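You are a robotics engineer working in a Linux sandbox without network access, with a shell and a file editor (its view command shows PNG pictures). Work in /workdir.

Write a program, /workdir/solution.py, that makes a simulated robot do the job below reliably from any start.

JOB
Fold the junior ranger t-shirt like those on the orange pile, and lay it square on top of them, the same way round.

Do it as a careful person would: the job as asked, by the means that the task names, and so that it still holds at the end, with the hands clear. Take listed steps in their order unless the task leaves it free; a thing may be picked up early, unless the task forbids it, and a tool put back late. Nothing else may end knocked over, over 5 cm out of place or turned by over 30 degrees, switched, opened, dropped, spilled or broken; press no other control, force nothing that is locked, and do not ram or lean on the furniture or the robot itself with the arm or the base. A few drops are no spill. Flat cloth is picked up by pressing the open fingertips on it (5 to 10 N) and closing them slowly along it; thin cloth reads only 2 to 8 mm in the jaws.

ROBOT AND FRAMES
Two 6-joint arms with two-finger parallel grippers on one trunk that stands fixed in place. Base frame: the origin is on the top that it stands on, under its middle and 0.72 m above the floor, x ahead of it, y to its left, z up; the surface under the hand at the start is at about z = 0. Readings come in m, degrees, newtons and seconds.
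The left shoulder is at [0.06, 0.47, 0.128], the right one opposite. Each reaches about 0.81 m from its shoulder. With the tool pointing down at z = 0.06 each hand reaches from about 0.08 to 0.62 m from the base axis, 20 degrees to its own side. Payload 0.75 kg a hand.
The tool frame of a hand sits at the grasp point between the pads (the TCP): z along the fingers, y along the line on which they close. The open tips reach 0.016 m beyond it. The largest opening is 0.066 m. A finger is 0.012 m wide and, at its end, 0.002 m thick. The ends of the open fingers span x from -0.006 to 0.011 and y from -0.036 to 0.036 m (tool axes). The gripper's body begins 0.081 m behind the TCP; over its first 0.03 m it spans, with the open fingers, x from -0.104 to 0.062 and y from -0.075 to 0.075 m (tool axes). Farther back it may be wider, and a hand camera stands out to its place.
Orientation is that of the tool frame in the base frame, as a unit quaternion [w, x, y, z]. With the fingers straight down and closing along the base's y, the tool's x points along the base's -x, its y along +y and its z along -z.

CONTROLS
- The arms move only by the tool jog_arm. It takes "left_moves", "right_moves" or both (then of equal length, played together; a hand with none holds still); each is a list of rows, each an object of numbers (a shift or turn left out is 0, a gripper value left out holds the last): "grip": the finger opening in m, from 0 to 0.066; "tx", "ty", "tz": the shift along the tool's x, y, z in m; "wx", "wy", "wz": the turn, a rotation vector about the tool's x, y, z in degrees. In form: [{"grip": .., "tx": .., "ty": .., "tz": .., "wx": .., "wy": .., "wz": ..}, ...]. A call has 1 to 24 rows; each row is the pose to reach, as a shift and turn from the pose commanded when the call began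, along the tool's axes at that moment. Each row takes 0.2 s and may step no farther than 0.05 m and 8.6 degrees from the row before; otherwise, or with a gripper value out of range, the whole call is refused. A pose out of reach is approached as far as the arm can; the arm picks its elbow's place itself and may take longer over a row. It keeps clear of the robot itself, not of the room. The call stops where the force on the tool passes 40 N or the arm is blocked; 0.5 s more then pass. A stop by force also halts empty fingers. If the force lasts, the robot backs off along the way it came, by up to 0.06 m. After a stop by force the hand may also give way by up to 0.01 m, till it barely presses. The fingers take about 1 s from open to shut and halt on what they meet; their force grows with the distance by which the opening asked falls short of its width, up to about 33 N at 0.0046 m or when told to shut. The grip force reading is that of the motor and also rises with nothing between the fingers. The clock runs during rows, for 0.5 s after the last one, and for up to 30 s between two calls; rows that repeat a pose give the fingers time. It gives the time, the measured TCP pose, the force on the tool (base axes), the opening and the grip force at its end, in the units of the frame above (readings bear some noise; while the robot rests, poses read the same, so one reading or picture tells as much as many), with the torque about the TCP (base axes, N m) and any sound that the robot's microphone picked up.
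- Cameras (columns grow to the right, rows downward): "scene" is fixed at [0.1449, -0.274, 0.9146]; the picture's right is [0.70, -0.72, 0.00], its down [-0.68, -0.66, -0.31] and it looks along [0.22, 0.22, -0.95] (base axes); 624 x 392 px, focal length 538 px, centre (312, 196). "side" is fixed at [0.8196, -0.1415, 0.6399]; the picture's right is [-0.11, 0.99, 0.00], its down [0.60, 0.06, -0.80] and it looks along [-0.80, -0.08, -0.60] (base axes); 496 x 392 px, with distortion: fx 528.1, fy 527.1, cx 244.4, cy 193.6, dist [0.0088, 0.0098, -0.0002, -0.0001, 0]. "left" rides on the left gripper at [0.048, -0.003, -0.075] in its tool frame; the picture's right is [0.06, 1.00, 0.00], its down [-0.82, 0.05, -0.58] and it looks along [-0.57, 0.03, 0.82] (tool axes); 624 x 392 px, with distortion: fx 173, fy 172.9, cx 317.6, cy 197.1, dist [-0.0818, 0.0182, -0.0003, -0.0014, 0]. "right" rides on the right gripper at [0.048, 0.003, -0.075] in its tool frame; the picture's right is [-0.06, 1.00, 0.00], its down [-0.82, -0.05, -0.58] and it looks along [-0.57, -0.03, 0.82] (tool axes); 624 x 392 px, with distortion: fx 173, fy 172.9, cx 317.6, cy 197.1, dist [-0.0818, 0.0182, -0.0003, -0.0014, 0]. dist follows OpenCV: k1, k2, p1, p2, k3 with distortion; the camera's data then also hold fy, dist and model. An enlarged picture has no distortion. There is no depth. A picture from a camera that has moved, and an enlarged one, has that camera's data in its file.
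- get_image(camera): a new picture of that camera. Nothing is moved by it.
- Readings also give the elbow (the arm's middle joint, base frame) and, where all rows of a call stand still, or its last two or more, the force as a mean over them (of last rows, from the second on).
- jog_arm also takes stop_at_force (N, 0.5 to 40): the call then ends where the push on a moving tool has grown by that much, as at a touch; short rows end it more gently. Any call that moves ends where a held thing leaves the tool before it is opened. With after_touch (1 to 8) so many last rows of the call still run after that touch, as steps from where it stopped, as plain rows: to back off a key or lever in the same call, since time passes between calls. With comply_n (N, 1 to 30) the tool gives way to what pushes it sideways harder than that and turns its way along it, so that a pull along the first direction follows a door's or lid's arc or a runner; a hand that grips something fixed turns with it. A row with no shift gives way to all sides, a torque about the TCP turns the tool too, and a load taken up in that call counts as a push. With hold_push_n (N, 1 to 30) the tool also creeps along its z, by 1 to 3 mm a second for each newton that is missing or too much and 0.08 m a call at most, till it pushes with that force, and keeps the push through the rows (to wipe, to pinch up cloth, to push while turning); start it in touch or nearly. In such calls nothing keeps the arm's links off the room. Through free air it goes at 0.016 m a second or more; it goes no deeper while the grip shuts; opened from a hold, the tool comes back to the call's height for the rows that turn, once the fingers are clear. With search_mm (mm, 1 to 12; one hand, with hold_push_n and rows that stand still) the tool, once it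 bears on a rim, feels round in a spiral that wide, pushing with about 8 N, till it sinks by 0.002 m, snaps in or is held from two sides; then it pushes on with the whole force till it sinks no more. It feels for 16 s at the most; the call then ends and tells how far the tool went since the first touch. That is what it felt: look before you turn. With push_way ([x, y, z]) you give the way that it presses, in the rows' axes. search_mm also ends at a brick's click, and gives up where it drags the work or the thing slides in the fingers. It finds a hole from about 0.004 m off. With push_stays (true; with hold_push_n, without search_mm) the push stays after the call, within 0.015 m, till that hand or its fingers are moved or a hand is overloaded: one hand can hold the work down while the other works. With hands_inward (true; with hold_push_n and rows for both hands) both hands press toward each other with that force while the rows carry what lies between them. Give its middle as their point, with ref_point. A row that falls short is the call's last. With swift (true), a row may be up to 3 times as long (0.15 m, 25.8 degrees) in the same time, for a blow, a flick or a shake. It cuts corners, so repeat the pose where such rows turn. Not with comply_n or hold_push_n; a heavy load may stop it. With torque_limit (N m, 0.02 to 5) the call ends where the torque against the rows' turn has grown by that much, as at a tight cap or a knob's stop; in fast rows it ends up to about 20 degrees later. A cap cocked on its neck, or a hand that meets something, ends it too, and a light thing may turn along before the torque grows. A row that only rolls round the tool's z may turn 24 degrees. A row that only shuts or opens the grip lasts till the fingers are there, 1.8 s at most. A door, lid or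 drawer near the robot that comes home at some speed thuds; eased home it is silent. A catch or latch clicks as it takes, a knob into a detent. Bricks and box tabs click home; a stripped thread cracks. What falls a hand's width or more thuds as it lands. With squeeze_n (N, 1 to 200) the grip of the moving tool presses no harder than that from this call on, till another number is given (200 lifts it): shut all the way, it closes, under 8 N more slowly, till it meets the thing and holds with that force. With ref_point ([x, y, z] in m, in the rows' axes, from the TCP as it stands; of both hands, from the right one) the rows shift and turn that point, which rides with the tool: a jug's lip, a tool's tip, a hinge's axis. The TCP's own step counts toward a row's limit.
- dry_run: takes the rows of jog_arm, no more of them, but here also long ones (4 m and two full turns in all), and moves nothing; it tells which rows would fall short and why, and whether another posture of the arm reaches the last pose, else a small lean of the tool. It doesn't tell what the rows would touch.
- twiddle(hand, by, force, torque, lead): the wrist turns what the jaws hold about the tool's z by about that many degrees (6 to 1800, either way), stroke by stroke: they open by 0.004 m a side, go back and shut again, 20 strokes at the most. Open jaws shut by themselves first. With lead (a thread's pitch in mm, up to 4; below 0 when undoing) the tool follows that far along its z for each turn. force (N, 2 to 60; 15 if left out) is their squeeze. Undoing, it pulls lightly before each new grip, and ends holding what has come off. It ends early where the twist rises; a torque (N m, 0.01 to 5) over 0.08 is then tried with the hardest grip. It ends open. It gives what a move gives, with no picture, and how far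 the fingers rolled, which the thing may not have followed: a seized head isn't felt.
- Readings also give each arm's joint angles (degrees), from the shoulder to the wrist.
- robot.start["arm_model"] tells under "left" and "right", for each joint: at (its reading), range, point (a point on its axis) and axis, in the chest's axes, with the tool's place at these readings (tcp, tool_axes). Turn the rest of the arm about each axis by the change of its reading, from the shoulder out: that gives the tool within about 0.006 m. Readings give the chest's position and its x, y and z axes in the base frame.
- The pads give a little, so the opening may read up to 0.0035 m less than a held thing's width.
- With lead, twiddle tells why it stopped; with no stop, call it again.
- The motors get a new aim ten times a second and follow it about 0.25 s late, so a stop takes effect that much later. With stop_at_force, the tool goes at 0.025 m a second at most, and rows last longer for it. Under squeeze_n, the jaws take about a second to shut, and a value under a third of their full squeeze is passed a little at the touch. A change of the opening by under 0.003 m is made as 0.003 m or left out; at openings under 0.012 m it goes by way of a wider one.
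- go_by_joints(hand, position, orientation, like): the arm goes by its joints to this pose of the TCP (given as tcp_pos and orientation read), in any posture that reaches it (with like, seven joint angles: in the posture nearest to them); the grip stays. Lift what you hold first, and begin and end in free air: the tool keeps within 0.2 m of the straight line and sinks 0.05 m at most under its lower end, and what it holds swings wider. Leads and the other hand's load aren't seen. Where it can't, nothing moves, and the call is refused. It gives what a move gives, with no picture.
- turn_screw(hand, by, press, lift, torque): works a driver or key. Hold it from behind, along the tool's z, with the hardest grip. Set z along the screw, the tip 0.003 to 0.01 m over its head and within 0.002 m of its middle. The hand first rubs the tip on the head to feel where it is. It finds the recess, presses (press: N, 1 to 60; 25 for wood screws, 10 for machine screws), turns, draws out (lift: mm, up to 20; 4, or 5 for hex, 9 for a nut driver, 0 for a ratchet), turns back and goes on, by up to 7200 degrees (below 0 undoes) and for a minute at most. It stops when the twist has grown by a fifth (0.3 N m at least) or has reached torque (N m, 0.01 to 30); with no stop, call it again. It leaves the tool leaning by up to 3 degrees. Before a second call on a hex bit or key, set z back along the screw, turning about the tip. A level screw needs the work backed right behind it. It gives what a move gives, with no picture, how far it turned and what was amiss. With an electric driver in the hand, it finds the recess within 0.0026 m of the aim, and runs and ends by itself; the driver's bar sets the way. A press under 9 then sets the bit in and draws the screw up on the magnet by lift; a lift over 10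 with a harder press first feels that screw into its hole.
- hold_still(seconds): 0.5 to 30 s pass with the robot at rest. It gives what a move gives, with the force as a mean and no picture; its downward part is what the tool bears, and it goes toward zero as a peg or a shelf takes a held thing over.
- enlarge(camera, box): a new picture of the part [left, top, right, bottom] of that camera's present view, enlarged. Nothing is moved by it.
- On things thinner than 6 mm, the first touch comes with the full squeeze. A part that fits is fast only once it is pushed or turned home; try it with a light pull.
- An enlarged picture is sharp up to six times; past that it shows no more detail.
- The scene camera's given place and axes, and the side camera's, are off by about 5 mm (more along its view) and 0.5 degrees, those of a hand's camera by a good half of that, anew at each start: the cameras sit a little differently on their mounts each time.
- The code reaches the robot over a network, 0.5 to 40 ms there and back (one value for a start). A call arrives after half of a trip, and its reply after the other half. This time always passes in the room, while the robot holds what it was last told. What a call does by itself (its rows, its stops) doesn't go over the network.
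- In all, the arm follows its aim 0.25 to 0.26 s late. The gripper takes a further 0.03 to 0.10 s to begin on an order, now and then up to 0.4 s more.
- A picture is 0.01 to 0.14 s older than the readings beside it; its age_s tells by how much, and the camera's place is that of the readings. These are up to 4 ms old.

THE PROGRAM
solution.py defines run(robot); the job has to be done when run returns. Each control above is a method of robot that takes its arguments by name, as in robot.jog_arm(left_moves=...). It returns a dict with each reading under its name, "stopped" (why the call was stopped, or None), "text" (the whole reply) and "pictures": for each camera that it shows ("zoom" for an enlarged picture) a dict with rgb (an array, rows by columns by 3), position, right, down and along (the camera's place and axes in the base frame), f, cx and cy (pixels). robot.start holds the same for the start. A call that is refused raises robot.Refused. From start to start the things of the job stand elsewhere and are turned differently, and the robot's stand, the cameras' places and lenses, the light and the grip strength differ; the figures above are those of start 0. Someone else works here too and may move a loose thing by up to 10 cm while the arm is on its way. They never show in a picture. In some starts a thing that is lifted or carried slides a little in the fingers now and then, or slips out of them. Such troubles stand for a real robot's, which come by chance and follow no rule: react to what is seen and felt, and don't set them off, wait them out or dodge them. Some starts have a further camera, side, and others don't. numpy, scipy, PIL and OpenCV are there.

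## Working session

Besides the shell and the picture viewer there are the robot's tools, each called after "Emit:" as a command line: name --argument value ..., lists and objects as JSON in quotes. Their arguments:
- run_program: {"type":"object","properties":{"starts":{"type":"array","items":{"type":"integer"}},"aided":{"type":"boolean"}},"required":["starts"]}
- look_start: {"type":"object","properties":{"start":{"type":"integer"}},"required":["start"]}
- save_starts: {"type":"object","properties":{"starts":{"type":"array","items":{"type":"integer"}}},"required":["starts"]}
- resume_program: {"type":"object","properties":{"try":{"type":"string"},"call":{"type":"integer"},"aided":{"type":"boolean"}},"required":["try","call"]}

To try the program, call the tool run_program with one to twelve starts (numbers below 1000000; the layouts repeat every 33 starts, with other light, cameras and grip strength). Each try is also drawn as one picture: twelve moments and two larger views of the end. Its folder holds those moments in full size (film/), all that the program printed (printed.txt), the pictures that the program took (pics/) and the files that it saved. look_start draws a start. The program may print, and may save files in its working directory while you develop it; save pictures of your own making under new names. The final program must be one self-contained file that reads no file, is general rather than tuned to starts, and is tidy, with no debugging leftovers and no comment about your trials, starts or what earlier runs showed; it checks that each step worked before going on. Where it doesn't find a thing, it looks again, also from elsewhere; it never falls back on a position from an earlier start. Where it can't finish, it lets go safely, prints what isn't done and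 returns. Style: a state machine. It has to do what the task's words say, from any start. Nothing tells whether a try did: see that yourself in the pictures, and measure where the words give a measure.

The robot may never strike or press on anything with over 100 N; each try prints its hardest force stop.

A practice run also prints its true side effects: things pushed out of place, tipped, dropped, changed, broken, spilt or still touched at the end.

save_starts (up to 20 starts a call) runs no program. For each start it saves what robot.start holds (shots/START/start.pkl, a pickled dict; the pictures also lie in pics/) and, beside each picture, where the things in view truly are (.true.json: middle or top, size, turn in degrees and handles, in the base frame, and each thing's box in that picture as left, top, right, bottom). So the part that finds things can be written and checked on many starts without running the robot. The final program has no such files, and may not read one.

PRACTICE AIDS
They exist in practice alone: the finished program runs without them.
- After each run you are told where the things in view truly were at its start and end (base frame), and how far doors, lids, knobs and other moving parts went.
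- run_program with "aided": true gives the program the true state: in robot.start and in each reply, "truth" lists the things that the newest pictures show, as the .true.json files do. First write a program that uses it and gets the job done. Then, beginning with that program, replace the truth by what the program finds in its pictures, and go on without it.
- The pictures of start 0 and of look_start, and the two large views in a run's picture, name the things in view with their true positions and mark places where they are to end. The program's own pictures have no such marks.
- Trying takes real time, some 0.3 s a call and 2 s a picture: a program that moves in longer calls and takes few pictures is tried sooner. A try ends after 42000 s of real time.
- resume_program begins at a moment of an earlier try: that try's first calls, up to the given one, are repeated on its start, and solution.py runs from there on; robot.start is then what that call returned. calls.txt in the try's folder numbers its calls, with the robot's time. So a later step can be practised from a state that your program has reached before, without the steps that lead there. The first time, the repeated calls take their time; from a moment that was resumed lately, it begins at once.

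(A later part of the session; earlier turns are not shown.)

```bash
cd /workdir/dev && sed -n 1,520p main.py
```

```text
"""Fold the flat T-shirt like those on the pile and lay it square on top of them.

Both hands lift the shirt by its middle and lay it down halved, collar on top.
The left hand slides the pile to where both hands reach it. The halved shirt is
lifted by one side crease and lowered on the pile along a U, which tucks both
sides under. Then the pile is slid back to its place.

Lengths are in metres and angles in degrees, in the base frame.
"""
from collections import Counter
from contextlib import suppress
from dataclasses import dataclass, replace

import cv2
import numpy as np
from scipy.optimize import least_squares
from scipy.spatial import cKDTree
from scipy.spatial.transform import Rotation

HANDS = ("left", "right")
UP = np.array([0.0, 0.0, 1.0])
WIDE_OPEN = 0.066
TIP = 0.016                 # fingertips beyond the TCP
BITE = 0.008                # pinched cloth beyond the TCP
PRESS = 9                   # newtons on the cloth during a pinch

# Left half of a T-shirt's outline, as (distance from the collar's tips, distance
# from the middle line). It is stretched to fit what the pictures show.
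PATTERN = np.array([(0.016, 0.0), (0.013, 0.025), (0.0, 0.054), (0.048, 0.160), (0.105, 0.257),
                    (0.201, 0.204), (0.185, 0.166), (0.448, 0.166)])
# The same once it has hung from its middle, which tucks the ends of its sleeves under.
TUCKED = np.r_[PATTERN[:4], [(0.07, 0.2), (0.15, 0.212), (0.185, 0.19), (0.19, 0.166)], PATTERN[-1:]]
LAYER = 0.004               # thickness of the flat shirt
FOLDED = 0.021              # thickness of a folded one
SINK = 0.006                # how much thinner a pile feels than it is

# Where the halved shirt's crease and the pile are put, so that both hands reach them.
CREASE_SPOT, CREASE_HEADING = np.array([0.275, -0.04, 0.0]), 88.0
WORK_SPOT, WORK_HEADING = np.array([0.265, 0.115, 0.0]), 12.0
LANE = 0.205                # y at which the left hand fits behind the pile
NEAR = 0.018                # a pile this close to its goal is left there
PARKED = {"left": np.array([0.30, 0.50, 0.30]), "right": np.array([0.33, -0.52, 0.22])}

HALF_SLACK = 0.009          # cloth that the bend of the half fold takes up
SIDE_OPENING = 0.06         # wide enough to gather both layers of the halved shirt
SIDE_PITCH = {"left": -12, "right": 15}     # the hands lean apart so that they do not meet
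HANG = 0.365                # height at which the halved shirt hangs clear of the pile

# Stations of the U that the pinched side crease follows, as (left of the pile's middle,
# height above its top, lean of the fingers, progress of the drag).
U_DOWN = ((-0.125, 0.30, 0, 0), (-0.06, 0.235, 5, 0.3))
U_OUT = ((0.03, 0.19, 10, 0.6), (0.135, 0.157, 20, 1))
U_BACK = ((0.065, 0.145, 20, 0.7), (0.03, 0.125, 30, 0.3), (-0.003, 0.093, 45, 0))
U_UP = ((-0.03, 0.10, 30, 0), (0.0, 0.20, 10, 0), (-0.03, HANG, 0, 0))
# The stiff half fold lags and strays outward as it is dragged. So the drag veers toward the
# collar by VEER (along, left), and the left hand leads the right by LEAD (left, up).
VEER = (-0.014, 0.0)
LEAD = (0.026, 0.006)

NEAT = 0.025                # how far the shirt's edges may lie from the pile's
TRIES = 4                   # how often a state may be entered


class Trouble(Exception):
    """A step has failed; the text says how."""


# ---------------------------------------------------------------- geometry

def turn(vector):
    return Rotation.from_rotvec(vector).as_matrix()


def way(degrees):
    return np.array([np.cos(np.radians(degrees)), np.sin(np.radians(degrees)), 0.0])


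def heading_of(vector):
    return np.degrees(np.arctan2(vector[1], vector[0]))


def wrap(degrees):
    return (degrees + 180) % 360 - 180


def flat(point):
    return np.array([point[0], point[1], 0.0])


def tool_axes(yaw, pitch=0.0, roll=0.0):
    """Fingers down with the camera looking along yaw; tips swung ahead by pitch, left by roll."""
    swing = Rotation.from_euler("yxz", [-pitch, roll, yaw], degrees=True).as_matrix()
    return swing @ np.diag([-1.0, 1.0, -1.0])


# ---------------------------------------------------------------- arms

class Arm:
    """Kinematics of one arm, its last readings and the pose it was last told to take."""

    def __init__(self, start, hand):
        model, chest = start["arm_model"][hand], np.array(start["chest position"])
        self.hand = hand
        self.used = [i for i, axis in enumerate(model["axis"]) if np.linalg.norm(axis) > 0.5]
        self.home, self.limits, self.pivots, self.axes = (
            np.array(model[key], float)[self.used] for key in ("at", "range", "point", "axis"))
        self.pivots += chest
        self.axes /= np.linalg.norm(self.axes, axis=1)[:, None]
        self.limits[2, 0] = max(self.limits[2, 0], 14)      # the elbow stays bent
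        self.home_tcp = np.array(model["tcp"]) + chest
        self.home_axes = Rotation.from_matrix(np.array(model["tool_axes"]).T).as_matrix()
        chain = [*self.pivots[[1, 2, 4]], self.home_tcp]
        self.links = np.linalg.norm(np.diff(chain, axis=0), axis=1)
        self.offsets = np.zeros(6)      # true joint angles minus their readings, in radians
        self.drop = 0.0                 # how much lower the hand is than reckoned, found by touch
        self.read(start)
        self.told = self.read_pose

    def read(self, reply):
        w, x, y, z = reply[self.hand + "_orientation"]
        self.read_pose = (np.array(reply[self.hand + "_tcp_pos"], float),
                          Rotation.from_quat([x, y, z, w]).as_matrix())
        self.joints = np.array(reply[self.hand + "_joint angles"], float)[self.used]
        self.width = reply[self.hand + "_width"]

    def forward(self, joints):
        """Position, axes and Jacobian of the tool."""
        spin, shift, axes, pivots = np.eye(3), np.zeros(3), [], []
        steps = turn(self.axes * np.radians(joints - self.home)[:, None])
        for axis, pivot, step in zip(self.axes, self.pivots, steps):
            axes.append(spin @ axis)
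            pivots.append(spin @ pivot + shift)
            shift, spin = shift + spin @ (pivot - step @ pivot), spin @ step
        tcp, axes = spin @ self.home_tcp + shift, np.array(axes)
        return tcp, spin @ self.home_axes, np.r_[np.cross(axes, tcp - pivots).T, axes.T]

    def inverse(self, position, axes, joints):
        for _ in range(40):
            tcp, now, jacobian = self.forward(joints)
            miss = np.r_[position - tcp, Rotation.from_matrix(axes @ now.T).as_rotvec()]
            if np.abs(miss).max() < 3e-4:
                break
            step = np.degrees(jacobian.T @ np.linalg.solve(jacobian @ jacobian.T + 1e-4 * np.eye(6), miss))
            joints = np.clip(joints + step * 15 / max(np.abs(step).max(), 15), *self.limits.T)
        return joints

    def corrected(self, pose, joints=None, sign=1):
        """The true pose that belongs to a read one or, with sign -1, the other way round."""
        error = sign * (self.forward(self.joints if joints is None else joints)[2] @ self.offsets)
        return pose[0] + error[:3] - sign * self.drop * UP, turn(error[3:]) @ pose[1]

    def point(self, beyond):
        """Where the point that far beyond the TCP truly is."""
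        position, axes = self.corrected(self.read_pose)
        return position + beyond * axes[:, 2]

    def trim(self, directions=np.eye(3), share=1.0):
        """Along these directions, count the next move from where the hand has got to."""
        position, axes = self.told
        directions = np.atleast_2d(directions)
        self.told = position + share * directions.T @ directions @ (self.read_pose[0] - position), axes

    def strain(self, wrist, fingers):
        """How far beyond comfortable reach these wrist places and finger directions are."""
        upper, fore = self.links[:2]
        span = wrist - self.pivots[1]
        length, level = np.linalg.norm(span, axis=-1), np.linalg.norm(span[..., :2], axis=-1)
        chord = np.clip(length, 0.1, upper + fore)
        rise = np.arctan2(span[..., 2], level) - np.arccos(
            np.clip((fore ** 2 + chord ** 2 - upper ** 2) / (2 * fore * chord), -1, 1))
        outward = np.sum(span[..., :2] * fingers[..., :2], axis=-1) / level
        bend = np.degrees(np.arccos(np.clip(np.cos(rise) * outward + np.sin(rise) * fingers[..., 2], -1, 1)))
        excess = (length - (upper + fore - 0.018), 0.17 - level, 0.003 * (bend - 116), 0.003 * (20 - bend),
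                  0.11 - np.linalg.norm(wrist[..., :2], axis=-1))
        return np.maximum(excess, 0).sum(axis=0)

    def reach(self, point, yaw, pitch=0.0, roll=0.0, beyond=0.0, level=False):
        """The pose that puts a point beyond the TCP there, leaning no more than reach demands.

        With level, both fingertips stay at one height.
        """
        pitches, rolls = np.meshgrid(pitch + np.arange(-50, 51.0), [roll] if level else roll + np.arange(-80, 81.0))
        a, b = np.radians(pitches)[..., None], np.radians(rolls)[..., None]
        fingers = np.sin(a) * way(yaw) + np.cos(a) * (np.sin(b) * way(yaw + 90) - np.cos(b) * UP)
        strain = self.strain(point - (self.links[2] + beyond) * fingers, fingers)
        best = np.argmin(1e6 * strain + 3 * (pitches - pitch) ** 2 + (rolls - roll) ** 2)
        axes = tool_axes(yaw, pitches.flat[best], rolls.flat[best])
        return point - beyond * axes[:, 2], axes


class Hands:
    """Moves of one or both hands through true poses in the base frame."""

    def __init__(self, robot):
        self.robot = robot
        self.arms = {hand: Arm(robot.start, hand) for hand in HANDS}
        self.left, self.right = self.arms.values()

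    def play(self, tracks, **options):
        """Send rows of (pose, grip); a pose of None stands still."""
        for first in range(0, len(next(iter(tracks.values()))), 24):
            moves, ends = {}, {}
            for hand, track in tracks.items():
                arm = self.arms[hand]
                joints, (origin, frame), rows = arm.joints, arm.told, []
                for pose, grip in track[first:first + 24]:
                    if pose is not None:
                        joints = arm.inverse(*pose, joints)
                    position, axes = ends[hand] = arm.told if pose is None else arm.corrected(pose, joints, -1)
                    values = np.r_[frame.T @ (position - origin),
                                   Rotation.from_matrix(frame.T @ axes).as_rotvec(degrees=True)]
                    rows.append(dict(zip(("tx", "ty", "tz", "wx", "wy", "wz"), values.tolist())))
                    if grip is not None:
                        rows[-1]["grip"] = float(grip)
                moves[hand + "_moves"] = rows
            reply = self.robot.jog_arm(**moves, **options)
            for arm in self.arms.values():
                arm.read(reply)
            short = any(np.linalg.norm(self.arms[hand].read_pose[0] - end[0]) > 0.065 for hand, end in ends.items())
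            for hand, end in ends.items():
                self.arms[hand].told = self.arms[hand].read_pose if reply["stopped"] or short else end
            if reply["stopped"] or short:
                raise Trouble(reply["stopped"] or "a hand fell short of its goal")

    def move(self, step=0.045, grip=None, **routes):
        """Take each named hand straight through its list of poses, in time with the other."""
        tracks = {hand: [] for hand in routes}
        last = {hand: self.arms[hand].corrected(self.arms[hand].told) for hand in routes}
        for poses in zip(*routes.values()):
            legs = {hand: (position - last[hand][0], Rotation.from_matrix(last[hand][1].T @ axes).as_rotvec())
                    for hand, (position, axes) in zip(routes, poses)}
            count = 1 + int(max(max(np.linalg.norm(shift) / step, np.degrees(np.linalg.norm(spin)) / 7.5)
                                for shift, spin in legs.values()))
            for hand, (shift, spin) in legs.items():
                tracks[hand] += [((last[hand][0] + part * shift, last[hand][1] @ turn(part * spin)), grip)
                                 for part in np.arange(1, count + 1) / count]
            last = dict(zip(routes, poses))
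        self.play(tracks)

    def trim(self, directions=np.eye(3)):
        for arm in self.arms.values():
            arm.trim(directions)

    def shifted(self, hand, up=0.0, back=0.0):
        """The hand's pose, raised and drawn back along its fingers."""
        position, axes = self.arms[hand].corrected(self.arms[hand].told)
        return position + up * UP - back * axes[:, 2], axes

    def press(self, hands, force, rows):
        """Creep along the fingers till their tips rest on something."""
        arms = [self.arms[hand] for hand in hands]
        for _ in range(10):
            before = [arm.read_pose[0][2] for arm in arms]
            self.play({hand: [(None, None)] * rows for hand in hands}, hold_push_n=force)
            for arm in arms:
                arm.trim(arm.told[1][:, 2])
            if all(height - arm.read_pose[0][2] < 0.0006 * rows for height, arm in zip(before, arms)):
                return
        raise Trouble("the fingertips touched nothing")

    def rise(self, hands, height):
        """Lift the hands off what they have pressed on."""
        self.move(step=0.025, **{hand: [self.shifted(hand, up=height)] for hand in hands})
        for hand in hands:
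            self.arms[hand].trim(self.arms[hand].told[1][:, 2])

    def pinch(self, spots, opening, thickness):
        """Press the open fingertips on the cloth, shut them and lift a little.

        spots gives each hand a place and its tool's axes. Returns where each hand took hold.
        """
        self.move(step=0.03, grip=opening, **{
            hand: [(spot + (thickness + 0.015) * UP - 0.04 * axes[:, 2], axes),
                   (spot + thickness * UP - 0.024 * axes[:, 2], axes)] for hand, (spot, axes) in spots.items()})
        self.play({hand: [(None, None)] * 7 for hand in HANDS}, hold_push_n=PRESS)
        self.press(HANDS, PRESS, 3)
        for arm in self.arms.values():
            arm.drop = np.clip(arm.drop + arm.point(TIP)[2] - thickness / 2, -0.012, 0.012)
        self.play({hand: [(None, opening / 2), (None, 0.0)] for hand in HANDS}, hold_push_n=PRESS)
        holds = [flat(arm.point(BITE)) for arm in self.arms.values()]
        self.rise(HANDS, 0.045)
        return holds

    def let_go(self, leans):
        """Open a little, draw the fingers out of the cloth and rise, with these (yaw, pitch, roll)."""
        self.play({hand: [(None, 0.03)] for hand in HANDS})
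        routes = {}
        for hand, (yaw, pitch, roll) in leans.items():
            clear = self.shifted(hand, back=0.03)[0]
            routes[hand] = [self.arms[hand].reach(clear, yaw, pitch, roll),
                            self.arms[hand].reach(clear + 0.08 * UP, yaw, pitch, 0.6 * roll)]
        self.move(step=0.025, **routes)


# ---------------------------------------------------------------- pictures

def label_pixels(rgb):
    """+1 for orange cloth with its print, -1 for the bare table, 0 for what is dark, like the robot."""
    soft = cv2.GaussianBlur(rgb.astype(np.float32), (0, 0), 0.7)
    red, blue = soft[..., 0], soft[..., 2]
    warmth = (red - blue) / (red + blue + 30)
    lit = np.clip(warmth[rgb.max(axis=2) > 50] * 255, 0, 255).astype(np.uint8)
    level = cv2.threshold(np.r_[lit, np.uint8(0)], 0, 255, cv2.THRESH_OTSU)[0] / 255
    cloth = (warmth > np.clip(level, 0.24, 0.42)).astype(np.uint8)
    cloth = cv2.morphologyEx(cloth, cv2.MORPH_OPEN, np.ones((5, 5), np.uint8))
    table = blue > max(1.6 * np.median(blue[cloth > 0]) if cloth.any() else 0, 60)
    cv2.drawContours(cloth, cv2.findContours(cloth, cv2.RETR_EXTERNAL, cv2.CHAIN_APPROX_NONE)[0], -1, 1, -1)
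    return np.where(cloth > 0, 1, np.where(table, -1, 0)).astype(np.float32)


def outline_pixels(labels):
    """Points where cloth borders on bare table, and their outward normals."""
    cloth = (labels > 0).astype(np.uint8)
    dark = cv2.morphologyEx((labels == 0).astype(np.uint8), cv2.MORPH_OPEN, np.ones((3, 3), np.uint8))
    hidden = np.pad(cv2.dilate(dark, np.ones((7, 7), np.uint8))[2:-2, 2:-2], 2, constant_values=1)
    contours = cv2.findContours(cloth, cv2.RETR_EXTERNAL, cv2.CHAIN_APPROX_NONE)[0]
    points = np.concatenate([c[:, 0] for c in contours if len(c) > 30] + [np.zeros((0, 2), int)])
    points = points[hidden[points[:, 1], points[:, 0]] == 0]
    slope = cv2.GaussianBlur(cloth.astype(np.float32), (0, 0), 2.5)
    normals = -np.dstack([cv2.Sobel(slope, -1, 1, 0), cv2.Sobel(slope, -1, 0, 1)])[points[:, 1], points[:, 0]]
    length = np.linalg.norm(normals, axis=1)
    normals = normals[length > 0] / length[length > 0, None]
    return points[length > 0] + 0.5 * normals, normals


def land(place, rays, height):
    """Where the rays of a camera at this place meet a level plane."""
    position, axes = place
    rays = rays @ axes.T
    return position[:2] + rays[:, :2] * ((height - position[2]) / np.minimum(rays[:, 2], -1e-3))[:, None]


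class View:
    """One picture. Its methods take the errors that calibrate() finds."""

    def __init__(self, hands, camera):
        picture = hands.robot.get_image(camera=camera)["pictures"][camera]
        self.camera = camera
        self.position = np.asarray(picture["position"], float)
        self.axes = np.stack([picture["right"], picture["down"], picture["along"]], axis=1).astype(float)
        self.lens = np.array([[picture["f"], 0, picture["cx"] - 0.5],
                              [0, picture.get("fy", picture["f"]), picture["cy"] - 0.5], [0, 0, 1]])
        self.distortion = np.asarray(picture.get("dist", np.zeros(5)), float)
        if camera in HANDS:
            arm = hands.arms[camera]
            self.tcp, self.jacobian = arm.read_pose[0], arm.forward(arm.joints)[2]
        self.labels = label_pixels(picture["rgb"])
        points, normals = outline_pixels(self.labels)
        self.rays, self.rays_out, self.rays_along = (
            self.rays_of(points + step) for step in (0, normals, normals[:, ::-1] * [1, -1]))

    def rays_of(self, pixels):
        if not len(pixels):
            return np.zeros((0, 3))
        ideal = cv2.undistortPointsIter(np.asarray(pixels, float).reshape(-1, 1, 2), self.lens, self.distortion,
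                                        None, None, (3, 30, 1e-6)).reshape(-1, 2)
        return np.c_[ideal, np.ones(len(ideal))]

    def place(self, errors):
        """The camera's true position and axes."""
        if self.camera not in HANDS:
            return self.position + errors[:3], turn(errors[3:6]) @ self.axes
        own = errors[6 + 12 * HANDS.index(self.camera):][:12]
        error = self.jacobian @ own[:6]
        spin = turn(error[3:])
        return (self.tcp + error[:3] + spin @ (self.position + self.axes @ own[6:9] - self.tcp),
                spin @ self.axes @ turn(own[9:]))

    def edges(self, errors, thickness):
        """The outline of cloth this thick on the table: points, outward normals and size of a pixel."""
        place = self.place(errors)
        top, foot = max(thickness - 0.006, thickness / 2), min(0.005, thickness / 2)
        points, out, along = (land(place, rays, top) for rays in (self.rays, self.rays_out, self.rays_along))
        normals = (along - points)[:, ::-1] * [1, -1]
        normals /= np.linalg.norm(normals, axis=1, keepdims=True) + 1e-12
        grain = np.sum((out - points) * normals, axis=1)
        normals *= np.sign(grain)[:, None]
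        facing = np.sum(normals * (place[0][:2] - points), axis=1) > 0
        return np.where(facing[:, None], land(place, self.rays, foot), points), normals, np.abs(grain)

    def labels_at(self, errors, points):
        """The labels of a grid of points; 0 where they are not seen well."""
        position, axes = self.place(errors)
        rays = (points - position).reshape(-1, 3)
        local = rays @ axes
        length = np.linalg.norm(rays, axis=1)
        seen = (local[:, 2] > 0.42 * length) & (-rays[:, 2] > 0.42 * length)
        local[~seen] = UP
        pixels = cv2.projectPoints(local, np.zeros(3), np.zeros(3), self.lens, self.distortion)[0][:, 0]
        pixels[~seen] = -10
        return cv2.remap(self.labels, pixels.reshape(*points.shape[:2], 2).astype(np.float32), None,
                         cv2.INTER_NEAREST)


def calibrate(scene, views, shirt):
    """Errors of the cameras and joints that make all views of the flat shirt agree.

    They are the scene camera's shift and turn, then for each hand six joint
    offsets and its camera's shift and turn.
    """
    spread = np.r_[[0.005] * 3, [0.008] * 3,
                   np.tile(np.r_[np.radians([1, 1, 1, 3, 2.5, 4]), [0.0015] * 3, [0.003] * 3], 2)]
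    errors = np.zeros(30)
    on_shirt = np.flatnonzero(shirt.match(*scene.edges(errors, LAYER)[:2], 0.012)[1])

    def misses(trial):
        return np.concatenate([
            np.sum((land(view.place(trial), own, LAYER / 2) - land(scene.place(trial), other, LAYER / 2))
                   * normals, axis=1) / noise for view, own, other, normals, noise in pairs])

    for gate in (0.04, 0.03, 0.02, 0.012, 0.007, 0.004, 0.003):
        known, known_normals, _ = (part[on_shirt] for part in scene.edges(errors, LAYER))
        tree, pairs = cKDTree(np.c_[known, 1.5 * gate * known_normals]), []
        for view in views:
            points, normals, grain = (part[::3] for part in view.edges(errors, LAYER))
            distance, nearest = tree.query(np.c_[points, 1.5 * gate * normals])
            good = (distance < gate + 1.5 * grain) & (grain < 0.006)
            pairs.append((view, view.rays[::3][good], scene.rays[on_shirt[nearest[good]]],
                          known_normals[nearest[good]], np.hypot(grain[good], 0.0012)))
        for _ in range(2):
            miss = misses(errors)
            slope = np.stack([(misses(errors + 0.01 * step) - miss) / 0.01 for step in np.diag(spread)], axis=1)
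            weight = 0.15 / (1 + (miss * 0.004 / gate) ** 2)
            errors = errors - spread * np.linalg.solve(slope.T @ (slope * weight[:, None]) + np.eye(30),
                                                       slope.T @ (weight * miss) + errors / spread)
    return errors if min(len(pair[1]) for pair in pairs) >= 25 else None


# ---------------------------------------------------------------- garments

def cut_pattern(length=np.inf, width=np.inf, half=PATTERN):
    """The closed outline of a shirt folded to this length and width, about its middle."""
    for axis, limit in ((0, length), (1, width / 2)):
        beyond = np.flatnonzero(half[:, axis] > limit)
        if len(beyond):
            inner, outer = half[beyond[0] - 1], half[beyond[0]]
            crossing = inner + (outer - inner) * (limit - inner[axis]) / (outer[axis] - inner[axis])
            half = np.r_[half[:beyond[0]], [crossing], [(half[-1, 0], limit)] if axis else np.zeros((0, 2))]
    half = half - [half[:, 0].max() / 2, 0]
    return np.r_[half, half[:0:-1] * [1, -1]][::-1]


@dataclass(frozen=True)
class Garment:
    """An outline lying on the table. Its heading points from the collar to the hem."""
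    shape: np.ndarray
    thickness: float
    centre: np.ndarray = None
    heading: float = 0.0
    support: float = 0.0        # share of the outline that the pictures confirm
    sharpness: float = 0.0      # how closely they do

    @property
    def length(self):
        return np.ptp(self.shape[:, 0])

    @property
    def width(self):
        """Width of the body, without the sleeves."""
        return np.ptp(self.shape[self.shape[:, 0] > self.shape[:, 0].max() - 1e-6, 1])

    def at(self, along, left):
        return self.centre + along * way(self.heading) + left * way(self.heading + 90)

    def corners(self):
        return self.at(self.shape[:, :1], self.shape[:, 1:])[:, :2]

    def rim(self, counts=None):
        """Closely spaced points of the outline, their outward normals, and how many each side has."""
        starts = self.corners()
        sides = np.roll(starts, -1, axis=0) - starts
        lengths = np.linalg.norm(sides, axis=1)
        counts = np.ceil(lengths / 0.002).astype(int) if counts is None else counts
        parts = np.concatenate([(np.arange(count) + 0.5) / count for count in counts])[:, None]
        return (np.repeat(starts, counts, axis=0) + parts * np.repeat(sides, counts, axis=0),
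                np.repeat(sides[:, ::-1] * [1, -1] / lengths[:, None], counts, axis=0), counts)

    def match(self, points, normals, gate):
        """For each edge point the nearest point of the rim, and whether it belongs to it."""
        rim, rim_normals, _ = self.rim()
        distance, nearest = cKDTree(np.c_[rim, 1.3 * gate * rim_normals]).query(np.c_[points, 1.3 * gate * normals])
        return nearest, distance < gate


def seen_edges(views, errors, thickness):
    points, normals, grain = map(np.concatenate, zip(*(view.edges(errors, thickness) for view in views)))
    return points[grain < 0.004], normals[grain < 0.004]


def search(views, errors, garment, other=None):
    """The rough place where the outline best holds cloth and is ringed by table, or None.

    A garment that has a place is looked for near it; the other garment is left out.
    """
    cell, corner = 0.005, np.array([-0.15, -0.7, garment.thickness / 2])
    grid = corner + cell * np.stack([*np.mgrid[:180, :280], np.zeros((180, 280))], axis=-1)
    ground = np.clip(sum(view.labels_at(errors, grid) for view in views), -1, 1)
    if other is not None:
        cv2.fillPoly(ground, [np.round((other.corners() - corner[:2]) / cell)[:, ::-1].astype(np.int32)], -0.5)
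    anywhere = garment.centre is None
    allowed = anywhere or np.linalg.norm((grid - garment.centre)[..., :2], axis=-1) < 0.16
    radius = int(np.linalg.norm(garment.shape, axis=1).max() / cell) + 7
    best, found = 0.45, None
    for heading in garment.heading + (np.arange(-180, 180, 4) if anywhere else np.arange(-44, 45, 4)):
        inside = np.zeros((2 * radius + 1,) * 2, np.float32)
        corners = replace(garment, centre=np.zeros(3), heading=heading).corners()
        cv2.fillPoly(inside, [np.round(corners / cell + radius)[:, ::-1].astype(np.int32)], 1)
        ring = cv2.dilate(inside, np.ones((11, 11), np.uint8)) - inside
        score = allowed * cv2.filter2D(ground, -1, (inside / inside.sum() - ring / ring.sum()) / 2,
                                       borderType=cv2.BORDER_CONSTANT)
        if score.max() > best:
            best = score.max()
            found = replace(garment, centre=flat(grid.reshape(-1, 3)[score.argmax()]), heading=heading)
    return found


def fit(views, errors, garment, stretch):
    """Shift, turn and stretch (by about that share) the outline till it lies on the seen edges."""
    points, normals = seen_edges(views, errors, garment.thickness)
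```

```bash
cd /workdir/dev && sed -n 520,1010p main.py
```

```text
    def changed(change):
        return replace(garment, shape=garment.shape * (1 + change[3:]), centre=garment.centre + flat(change),
                       heading=wrap(garment.heading + np.degrees(change[2])))

    def misses(trial):
        rim, rim_normals, _ = changed(trial).rim(counts)
        miss = np.sum((points[good] - rim[nearest[good]]) * rim_normals[nearest[good]], axis=1)
        return np.r_[miss / (0.4 * gate), trial * np.r_[33, 33, 3, np.ones(2) / stretch]]

    change = np.zeros(5)
    for gate in (0.025, 0.015, 0.009, 0.006):
        counts = changed(change).rim()[2]
        nearest, good = changed(change).match(points, normals, gate)
        change = least_squares(misses, change, loss="soft_l1", x_scale=0.01, max_nfev=8).x
    result = changed(change)
    nearest, good = result.match(points, normals, 0.008)
    near, close = (result.match(points, normals, gate)[1].sum() for gate in (0.02, 0.004))
    return replace(result, support=len(np.unique(nearest[good] // 4)) * 4 / counts.sum(),
                   sharpness=close / max(near, 1))


def locate(views, errors, garment, other=None, stretch=0.003):
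    """The garment as these views show it, or None."""
    rough = search(views, errors, garment, other)
    if rough is None:
        return None
    turns = (0, 180) if garment.centre is None else (0,)
    found = max((fit(views, errors, replace(rough, heading=rough.heading + extra), stretch) for extra in turns),
                key=lambda candidate: candidate.support * candidate.sharpness)
    return found if found.support > 0.4 else None


def agree(one, other):
    """Whether a garment is still where it was."""
    return (one is not None and np.linalg.norm(one.centre - other.centre) < 0.015
            and abs(wrap(one.heading - other.heading)) < 6)


def overhang(views, errors, pile):
    """How far cloth on top of the pile is seen beyond its far, left, near and right edge."""
    points = seen_edges(views, errors, pile.thickness + FOLDED)[0] - pile.centre[:2]
    points = points[np.linalg.norm(points, axis=1) < 0.25]
    if len(points) < 20:
        return np.full(4, -np.inf)
    outward = np.array([way(pile.heading + 90 * side)[:2] for side in range(4)])
    return np.sort(points @ outward.T, axis=0)[-5] - np.tile([pile.length, pile.width], 2) / 2


# ---------------------------------------------------------------- the job

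class Job:
    """The state machine. Each state does one step, checks it and returns the next state."""

    def __init__(self, robot):
        self.hands = Hands(robot)
        self.left, self.right = self.hands.left, self.hands.right
        self.errors = np.zeros(30)
        self.shirt = None       # the shirt, flat or halved, while it lies on the table
        self.pile = None
        self.home = None        # where the pile belongs, while it is away from there
        self.holds = None       # where the left and the right hand took the cloth
        self.veer = np.array(VEER)
        self.stacked = self.neat = False
        self.visits = Counter()
        self.mishaps = (Trouble, robot.Refused)

    # ---- looking

    def look(self, *cameras):
        return [View(self.hands, camera) for camera in cameras]

    def look_down(self, point, yaw, height=0.33):
        """A view from the left hand with this point in the part that its fingers leave free."""
        self.hands.move(grip=WIDE_OPEN, left=[self.left.reach(point + 0.02 * way(yaw) + height * UP, yaw)])
        return self.look("left")

    def look_around(self):
        """Views from ever new places over the table."""
        for y in (0.35, 0.15, 0.5):
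            self.hands.move(grip=WIDE_OPEN, left=[self.left.reach(np.array([0.33, y, 0.36]), -90)],
                            right=[self.right.reach(np.array([0.33, -y - 0.05, 0.36]), 90)])
            yield self.look("left", "right", "scene")

    def find(self, name, garment, views, other=None, stretch=0.003):
        """Locate a garment in these views, else in further ones."""
        more = self.look_around()
        while (found := locate(views, self.errors, garment, other, stretch)) is None:
            extra = next(more, None)
            if extra is None:
                raise Trouble(f"the {name} was not found")
            views = views[-3:] + extra
        return found

    def across_pile(self):
        """The left hand's yaw for a look across the pile."""
        return wrap(2 * self.pile.heading) / 2 - 90

    def check_pile(self):
        views = self.look_down(self.pile.centre, self.across_pile())
        self.pile = self.find("pile", self.pile, views, self.shirt)

    def park(self):
        self.hands.move(grip=WIDE_OPEN, left=[self.left.reach(PARKED["left"], -90, 15)],
                        right=[self.right.reach(PARKED["right"], 60)])

    # ---- handling

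    def holding(self, least=0.001):
        return min(self.left.width, self.right.width) > least

    def carry(self, step, route):
        """Take the two pinches through a list of (left, right) poses; the cloth must stay in both."""
        self.hands.move(step=step, **dict(zip(HANDS, zip(*route))))
        if not self.holding():
            raise Trouble("the shirt slipped out of the fingers")

    def put_back(self):
        """Undo a pinch that has not taken the cloth well."""
        self.hands.move(step=0.02, **{hand: [self.hands.shifted(hand, up=-0.015)] for hand in HANDS})
        self.hands.play({hand: [(None, 0.04)] for hand in HANDS})
        self.hands.move(**{hand: [self.hands.shifted(hand, up=0.1)] for hand in HANDS})

    def clear_hands(self):
        """After a mishap, set down whatever the hands hold, open them and raise them."""
        top = self.pile.thickness if self.pile else 0
        if any(0.001 < arm.width < 0.02 for arm in self.hands.arms.values()):
            sink = max(min(arm.point(TIP)[2] for arm in self.hands.arms.values()) - top - 0.04, 0)
            with suppress(*self.mishaps):
                self.hands.move(step=0.02, **{hand: [self.hands.shifted(hand, up=-sink)] for hand in HANDS})
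        with suppress(*self.mishaps):
            self.hands.play({hand: [(None, 0.04)] for hand in HANDS})
        for hand, arm in self.hands.arms.items():
            if arm.point(TIP)[2] < top + 0.1:
                with suppress(*self.mishaps):
                    self.hands.move(step=0.025, **{hand: [self.hands.shifted(hand, up=0.08, back=0.04)]})

    def side_grips(self, point, yaw, lean=0, taut=0.008, lead=(0, 0)):
        """Both hands' poses with the left one's pinch at this point and the side crease along yaw."""
        span = np.linalg.norm(self.holds[0] - self.holds[1])
        points = {"left": point + taut / 2 * way(yaw) + lead[0] * way(yaw + 90) + lead[1] * UP,
                  "right": point - (span + taut / 2) * way(yaw)}
        return [arm.reach(points[hand], yaw, SIDE_PITCH[hand], lean, beyond=BITE)
                for hand, arm in self.hands.arms.items()]

    def over_pile(self, along, left, height):
        """A place for the left hand's pinch; at along = 0 the half fold is over the pile's far edge."""
        inset = (self.shirt.at(self.shirt.length / 2, 0) - self.holds[0]) @ way(self.shirt.heading)
        return self.pile.at(self.pile.length / 2 + 0.004 - inset + along, left) + (self.pile.thickness + height) * UP

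    def follow(self, step, stations):
        """Carry the side crease, pulled taut, through these stations of the U."""
        along, aside = self.veer
        self.carry(step, [self.side_grips(self.over_pile(progress * along, left + progress * aside, height),
                                          self.pile.heading, lean, 0.012, progress * np.array(LEAD))
                          for left, height, lean, progress in stations])

    def from_foot(self, points):
        """Distance from the left arm's foot."""
        return np.linalg.norm((points - self.left.pivots[0])[..., :2], axis=-1)

    def push_pile(self, side, distance, swing, raised):
        """Push with both open fingertips on the lowest shirt, this far and steering by swing.

        side is the push's direction from the pile's heading, a multiple of 90.
        """
        pile = self.pile
        deep, wide = (pile.width, pile.length) if side % 180 else (pile.length, pile.width)
        swing = np.clip(swing, -np.degrees(10 * distance), np.degrees(10 * distance))
        gyration = (pile.length ** 2 + pile.width ** 2) / 12
        offset = np.clip(-gyration * np.radians(swing) / distance, 0.045 - wide / 2, wide / 2 - 0.045)
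        centre, heading = pile.centre, wrap(pile.heading + side)
        backwards = abs(wrap(heading + swing / 2 + 45)) > 90     # keeps the wrist away from its stops

        def hand(gap, height):
            tips = centre - (deep / 2 + gap) * way(heading) + offset * way(heading + 90) + height * UP
            outward = way(heading + 90) * np.sign(way(heading + 90) @ (tips - self.left.pivots[0]))
            tips = next((tips + shift * outward for shift in np.arange(0, 0.04, 0.004)
                         if self.from_foot(tips + shift * outward) > 0.205), tips + 0.04 * outward)
            yaw, pitch = (heading - 180, -15) if backwards else (heading, 15)
            return self.left.reach(tips, yaw, pitch, beyond=TIP, level=True)

        height = (0.007 if backwards else 0.011) + raised   # lower tips jam on the table, higher ones part the pile
        self.hands.move(grip=WIDE_OPEN, left=[hand(0.04, pile.thickness + 0.07)])
        self.hands.move(step=0.025, left=[hand(0.04, 0.016), hand(0.028, height + 0.002)])
        legs, count = [[hand(0.018, height)]], int(distance / 0.012) + 1
        for index in range(count):
            centre = centre + distance / count * way(heading + swing / count / 2)
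            heading += swing / count
            legs += [[]] if index % 4 == 0 else []
            legs[-1].append(hand(0.009, height))
        for leg in legs:
            self.left.trim(UP, 0.7)
            self.hands.move(step=0.015, left=leg)
        self.pile = replace(pile, centre=centre, heading=wrap(heading - side))
        self.hands.move(step=0.03, left=[hand(0.038, 0.016), hand(0.04, pile.thickness + 0.09)])

    def next_push(self, centre, heading):
        """The (side, distance, swing) of the next push toward this place, or None once it is there."""
        pile = self.pile
        swing = wrap(heading - pile.heading)

        def split(lengthwise):
            ways = np.c_[way(lengthwise), way(pile.heading + swing / 2 + 90)]
            return np.linalg.solve(ways[:2], (centre - pile.centre)[:2])

        along, across = split(pile.heading)
        steer = swing if abs(across) < NEAR else 0
        if along < -NEAR:       # toward the robot, but not up against the left arm's foot
            steps = np.arange(0, -along, 0.002)[:, None]
            clear = (self.from_foot(pile.at(-steps, 0)) > 0.26) & (self.from_foot(pile.at(-steps, 0.12)) > 0.2)
            room = 0.002 * np.cumprod(clear).sum()
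            if room > NEAR:
                return 180, room, steer
            across = split(heading)[1]
        elif along > NEAR:      # away from it: the hand has to fit between the trunk and that foot
            wrist = pile.at(-pile.length / 2 - 0.17, 0)
            if abs(wrist[1] - LANE) < 0.06 or wrist[0] > 0.2:
                return 0, along, steer
            if along > 1.6 * NEAR:
                shift = LANE - pile.centre[1]
                return 90 * np.sign(shift), max(abs(shift), NEAR), wrap(-pile.heading)
        if abs(across) > NEAR or abs(swing) > 9:
            return 90 if across > 0 else -90, max(abs(across), NEAR), swing
        return None

    def slide_pile(self, centre, heading):
        """Push the pile to this place, looking after each push. Tells whether it got there."""
        raised = 0.0
        for _ in range(8):
            push = self.next_push(centre, heading)
            if push is None:
                break
            try:
                self.push_pile(*push, raised)
            except Trouble:
                raised = 0.003
                self.hands.move(step=0.025, left=[self.hands.shifted("left", back=0.13)])
            self.check_pile()
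        return self.pile_at(centre, heading)

    def pile_at(self, centre, heading):
        return np.linalg.norm(centre - self.pile.centre) < 0.04 and abs(wrap(heading - self.pile.heading)) < 15

    # ---- states

    def survey(self):
        """Find the flat shirt, and use it to calibrate the cameras and the arms."""
        self.park()
        scene, = self.look("scene")
        rough = self.find("flat shirt", Garment(cut_pattern(), LAYER), [scene], stretch=0.03)
        views = []
        for spots in (((0.05, 0.19, 0.14, -102), (-0.06, -0.17, 0.14, 48)),
                      ((0.175, 0.105, 0.09, -175), (-0.145, 0.05, 0.09, 0))):
            self.hands.move(**{hand: [self.hands.arms[hand].reach(rough.at(along, left) + up * UP, rough.heading + yaw)]
                               for hand, (along, left, up, yaw) in zip(HANDS, spots)})
            views += self.look(*HANDS)
        self.hands.move(**{hand: [self.hands.shifted(hand, up=0.06)] for hand in HANDS})
        errors = calibrate(scene, views, rough)
        if errors is None:
            return self.survey
        self.errors, self.left.offsets, self.right.offsets = errors, errors[6:12], errors[18:24]
        self.shirt = self.find("flat shirt", rough, [scene] + views, stretch=0.03)
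        if self.shirt.support < 0.7:
            raise Trouble("the shirt does not lie flat")
        return self.measure_pile

    def measure_pile(self):
        """Find the pile, which way its collars point, their size and how many there are."""
        self.park()
        scene, left = self.look("scene", "left")
        self.pile = self.find("pile", Garment(cut_pattern(0.222, 0.172), 2 * FOLDED), [scene, left], self.shirt, 0.1)
        yaw = self.across_pile()
        axes = tool_axes(yaw)
        self.hands.move(left=[(self.pile.centre + height * UP, axes) for height in (0.2, 0.13)])
        self.hands.press(["left"], 5, 14)
        count = round((self.left.point(TIP)[2] + SINK) / FOLDED)
        self.hands.rise(["left"], 0.06)
        if count < 1:
            return self.measure_pile
        views = sum((self.look_down(self.pile.centre + shift * way(yaw), yaw) for shift in (-0.03, 0.03)), [])
        self.pile = self.find("pile", Garment(self.pile.shape, count * FOLDED), views + [scene], self.shirt, 0.1)
        return self.take_middle

    def take_middle(self):
        """Pinch the shirt near both sides, as far from its collar as the folded ones are long."""
        def spots():
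            along, out = self.pile.length + HALF_SLACK - self.shirt.length / 2, self.shirt.width / 2 - 0.021
            return {hand: (self.shirt.at(along, sign * out), tool_axes(self.shirt.heading - sign * 90))
                    for hand, sign in zip(HANDS, (1, -1))}

        self.hands.move(**{hand: [(spot + 0.14 * UP, axes)] for hand, (spot, axes) in spots().items()})
        seen = locate(self.look("left", "right", "scene"), self.errors, self.shirt, self.pile)
        if not agree(seen, self.shirt):
            return self.survey
        self.shirt = seen
        self.holds = self.hands.pinch(spots(), 0.04 + 0.004 * (self.visits["take_middle"] - 1), LAYER)
        if not self.holding():
            self.put_back()
            return self.take_middle
        return self.halve

    def halve(self):
        """Let both halves hang from the hands, then draw them down flat with the collar's half on top."""
        middle, span = sum(self.holds) / 2, np.linalg.norm(self.holds[0] - self.holds[1]) + 0.002
        length, heading = self.pile.length + HALF_SLACK, self.shirt.heading

        def grips(point, height, yaw, lean):
            return [arm.reach(point + sign * span / 2 * way(yaw + 90) + height * UP, yaw - sign * 90,
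                              roll=-sign * lean, beyond=BITE) for arm, sign in ((self.left, 1), (self.right, -1))]

        def laying(short, height, lean):
            return grips(CREASE_SPOT - short * way(CREASE_HEADING), height, CREASE_HEADING, lean)

        hang = length + 0.045
        self.carry(0.03, [grips(middle, height, heading, 0) for height in (hang / 2, hang)])
        above = CREASE_SPOT - (length + 0.015) * way(CREASE_HEADING)
        self.carry(0.035, [grips(middle + part * (above - middle), hang - 0.015 * part,
                                 heading + part * wrap(CREASE_HEADING - heading), 15 * part)
                           for part in (0.25, 0.5, 0.75, 1)])
        self.carry(0.025, [laying(length - 0.025, length - 0.025, 20), laying(0.12, 0.115, 35)])
        self.hands.trim()
        self.carry(0.018, [laying(0.05, 0.05, 35), laying(0, 0.022, 35)])
        self.hands.let_go({"left": (CREASE_HEADING - 90, 0, -35), "right": (CREASE_HEADING + 90, 0, 35)})
        stretch = np.array([self.shirt.length, self.shirt.width / 2]) / PATTERN[-1]
        self.shirt = Garment(cut_pattern(length / stretch[0], half=TUCKED) * stretch, 2.5 * LAYER,
                             CREASE_SPOT - length / 2 * way(CREASE_HEADING), CREASE_HEADING)
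        self.park()
        self.shirt = self.find("halved shirt", self.shirt, self.look("scene", "left", "right"), self.pile,
                               (0.03, 0.003))
        return self.fetch_pile

    def fetch_pile(self):
        """Slide the pile to where both hands reach it."""
        self.check_pile()
        self.home = self.home or self.pile
        if not self.slide_pile(WORK_SPOT, WORK_HEADING):
            raise Trouble("the pile could not be brought within reach of both hands")
        return self.take_side

    def take_side(self):
        """Pinch both layers at the ends of the line where the right side is to fold under."""
        def spots(height):
            end, left = self.shirt.length / 2, -self.pile.width / 2 - 0.001
            return {"left": self.shirt.at(end - 0.02, left - 0.002) + height * UP,
                    "right": self.shirt.at(end - 0.185, left) + height * UP}

        def pose(hand, spot):
            return self.hands.arms[hand].reach(spot, self.shirt.heading, SIDE_PITCH[hand], level=True)

        self.park()
        scene = self.look("scene")
        above = self.look_down(self.pile.centre, self.across_pile())
        self.pile = self.find("pile", self.pile, scene + above, self.shirt)
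        if not self.pile_at(WORK_SPOT, WORK_HEADING):
            return self.fetch_pile
        self.shirt = self.find("halved shirt", self.shirt, scene, self.pile)
        self.hands.move(left=[self.left.reach(self.shirt.at(0.16, -0.09) + 0.22 * UP, self.shirt.heading - 90)])
        self.hands.move(**{hand: [pose(hand, spot - np.sign(SIDE_PITCH[hand]) * 0.04 * way(self.shirt.heading))]
                           for hand, spot in spots(0.13).items()})
        views = self.look("left", "right", "scene")
        if not (agree(locate(views, self.errors, self.shirt, self.pile), self.shirt)
                and agree(locate(views, self.errors, self.pile, self.shirt), self.pile)):
            return self.take_side
        self.holds = self.hands.pinch({hand: (flat(spot), pose(hand, spot)[1]) for hand, spot in spots(0.06).items()},
                                      SIDE_OPENING, 2 * LAYER)
        if not self.holding(0.004):
            self.put_back()
            return self.take_side
        return self.lift

    def lift(self):
        """Let the halved shirt hang from its side crease and bring it beside the pile."""
        hold, heading, hang = self.holds[0], self.shirt.heading, self.pile.thickness + HANG
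        lifted = hold + 0.07 * way(heading + 90) + 0.04 * way(heading)
        self.carry(0.035, [self.side_grips(hold + part * (lifted - hold) + height * UP, heading)
                           for part, height in ((0.5, 0.15), (0.9, 0.28), (1, hang - 0.01))])
        beside = self.over_pile(0, -self.pile.width / 2 - 0.015, 0) - self.pile.thickness * UP
        self.carry(0.035, [self.side_grips(lifted + part * (beside - lifted) + hang * UP,
                                           heading + part * wrap(self.pile.heading - heading))
                           for part in (0.25, 0.5, 0.75, 1)])
        return self.lay

    def lay(self):
        """Lower the hanging shirt on the pile along a U.

        On the way to the left its long side is dragged out flat; on the way back the
        middle comes over that, and the short side trails in underneath.
        """
        self.follow(0.03, [(-0.14, HANG, 0, 0)] * 3)
        self.follow(0.025, U_DOWN)
        self.hands.trim(UP)
        self.follow(0.025, U_OUT)
        self.follow(0.022, U_BACK)
        self.hands.trim()
        edge = -self.pile.width / 2
        landing = ((0.052, 0.055, 0.011, 0), (0.031, 0.04, 0.009, 0.003), (0.016, 0.03, 0.008, 0.003))
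        self.carry(0.015, [self.side_grips(self.over_pile(0, edge + inside, height), self.pile.heading,
                                           45, taut, (lead, 0)) for inside, height, taut, lead in landing])
        return self.check_lay

    def check_lay(self):
        """While the hands still hold the shirt, lift it again if it hangs over the pile's edges."""
        far, left, near, _ = beyond = overhang(self.look("scene"), self.errors, self.pile)
        if max(far, left, near) < NEAT - 0.003 or self.visits["lay"] >= TRIES - 1:
            return self.release
        far, left, near, _ = np.clip(beyond - 0.01, 0, 0.025)
        self.veer += near - far, -left
        self.follow(0.035, U_UP)
        return self.lay

    def release(self):
        """Let go of the side crease and draw the fingers out."""
        self.shirt, self.holds, self.stacked = None, None, True
        self.hands.let_go({hand: (self.pile.heading, pitch, 35) for hand, pitch in SIDE_PITCH.items()})
        return self.smooth

    def smooth(self):
        """Pat both side creases flat."""
        self.hands.move(right=[self.right.reach(PARKED["right"], 60)])
        for share, side in ((0.35, 1), (0.07, 1), (-0.23, 1), (-0.23, -1), (0.07, -1), (0.35, -1)):
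            spot = self.pile.at(share * self.pile.length, side * 0.365 * self.pile.width) + self.pile.thickness * UP
            above, down = (self.left.reach(spot + height * UP, self.across_pile(), beyond=TIP)
                           for height in (0.075, 0.004))
            self.hands.move(grip=0.04, left=[above])
            self.hands.move(step=0.02, left=[down, down, above])
        return self.inspect

    def inspect(self):
        """Check from above that the pile, with the shirt on it, has kept its outline."""
        views = sum((self.look_down(self.pile.at(0, left), self.across_pile(), 0.35) for left in (-0.04, 0.04)), [])
        self.neat = np.abs(overhang(views, self.errors, self.pile)).max() < NEAT
        self.pile = self.find("pile", replace(self.pile, thickness=self.pile.thickness + FOLDED), views, stretch=0.05)
        return self.return_pile

    def return_pile(self):
        """Slide the pile back to where it stood."""
        if self.home and self.visits["return_pile"] > 1:
            self.check_pile()
        if self.home and not self.slide_pile(self.home.centre, self.home.heading):
            raise Trouble("the pile could not be slid back")
        self.home = None
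        return self.finish

    def finish(self):
        """Take the hands clear."""
        self.park()

    # ---- running

    def fall_back(self, failed):
        """The state that follows when this one has failed and the hands are clear again."""
        return {self.take_middle: self.survey, self.halve: self.survey,
                self.lift: self.take_side, self.lay: self.take_side, self.check_lay: self.take_side,
                self.release: self.smooth, self.smooth: self.inspect}.get(failed, failed)

    def run(self):
        """Go from state to state. One that keeps failing is given up, and the pile is put back."""
        state, reason = self.survey, None
        while state is not None:
            self.visits[state.__name__] += 1
            if self.visits[state.__name__] > TRIES:
                reason = reason or f"{state.__name__} did not succeed"
                state = {self.return_pile: self.finish, self.finish: None}.get(state, self.return_pile)
                continue
            try:
                state = state()
            except self.mishaps as mishap:
                reason = f"{state.__name__}: {mishap}"
                self.clear_hands()
                state = self.fall_back(state)
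        self.report(reason)

    def report(self, reason):
        """Print what is not done, if anything."""
        undone = []
        if not self.stacked:
            undone.append("the shirt is not folded on the pile")
        elif not self.neat:
            undone.append("the shirt is not seen to lie square on the pile")
        if self.home:
            undone.append("the pile is not back in its place")
        if undone:
            print("Not done:", "; ".join(undone) + (f" ({reason})" if reason else ""))
        else:
            print("Done: the shirt lies folded on the pile.")


def run(robot):
    Job(robot).run()
```

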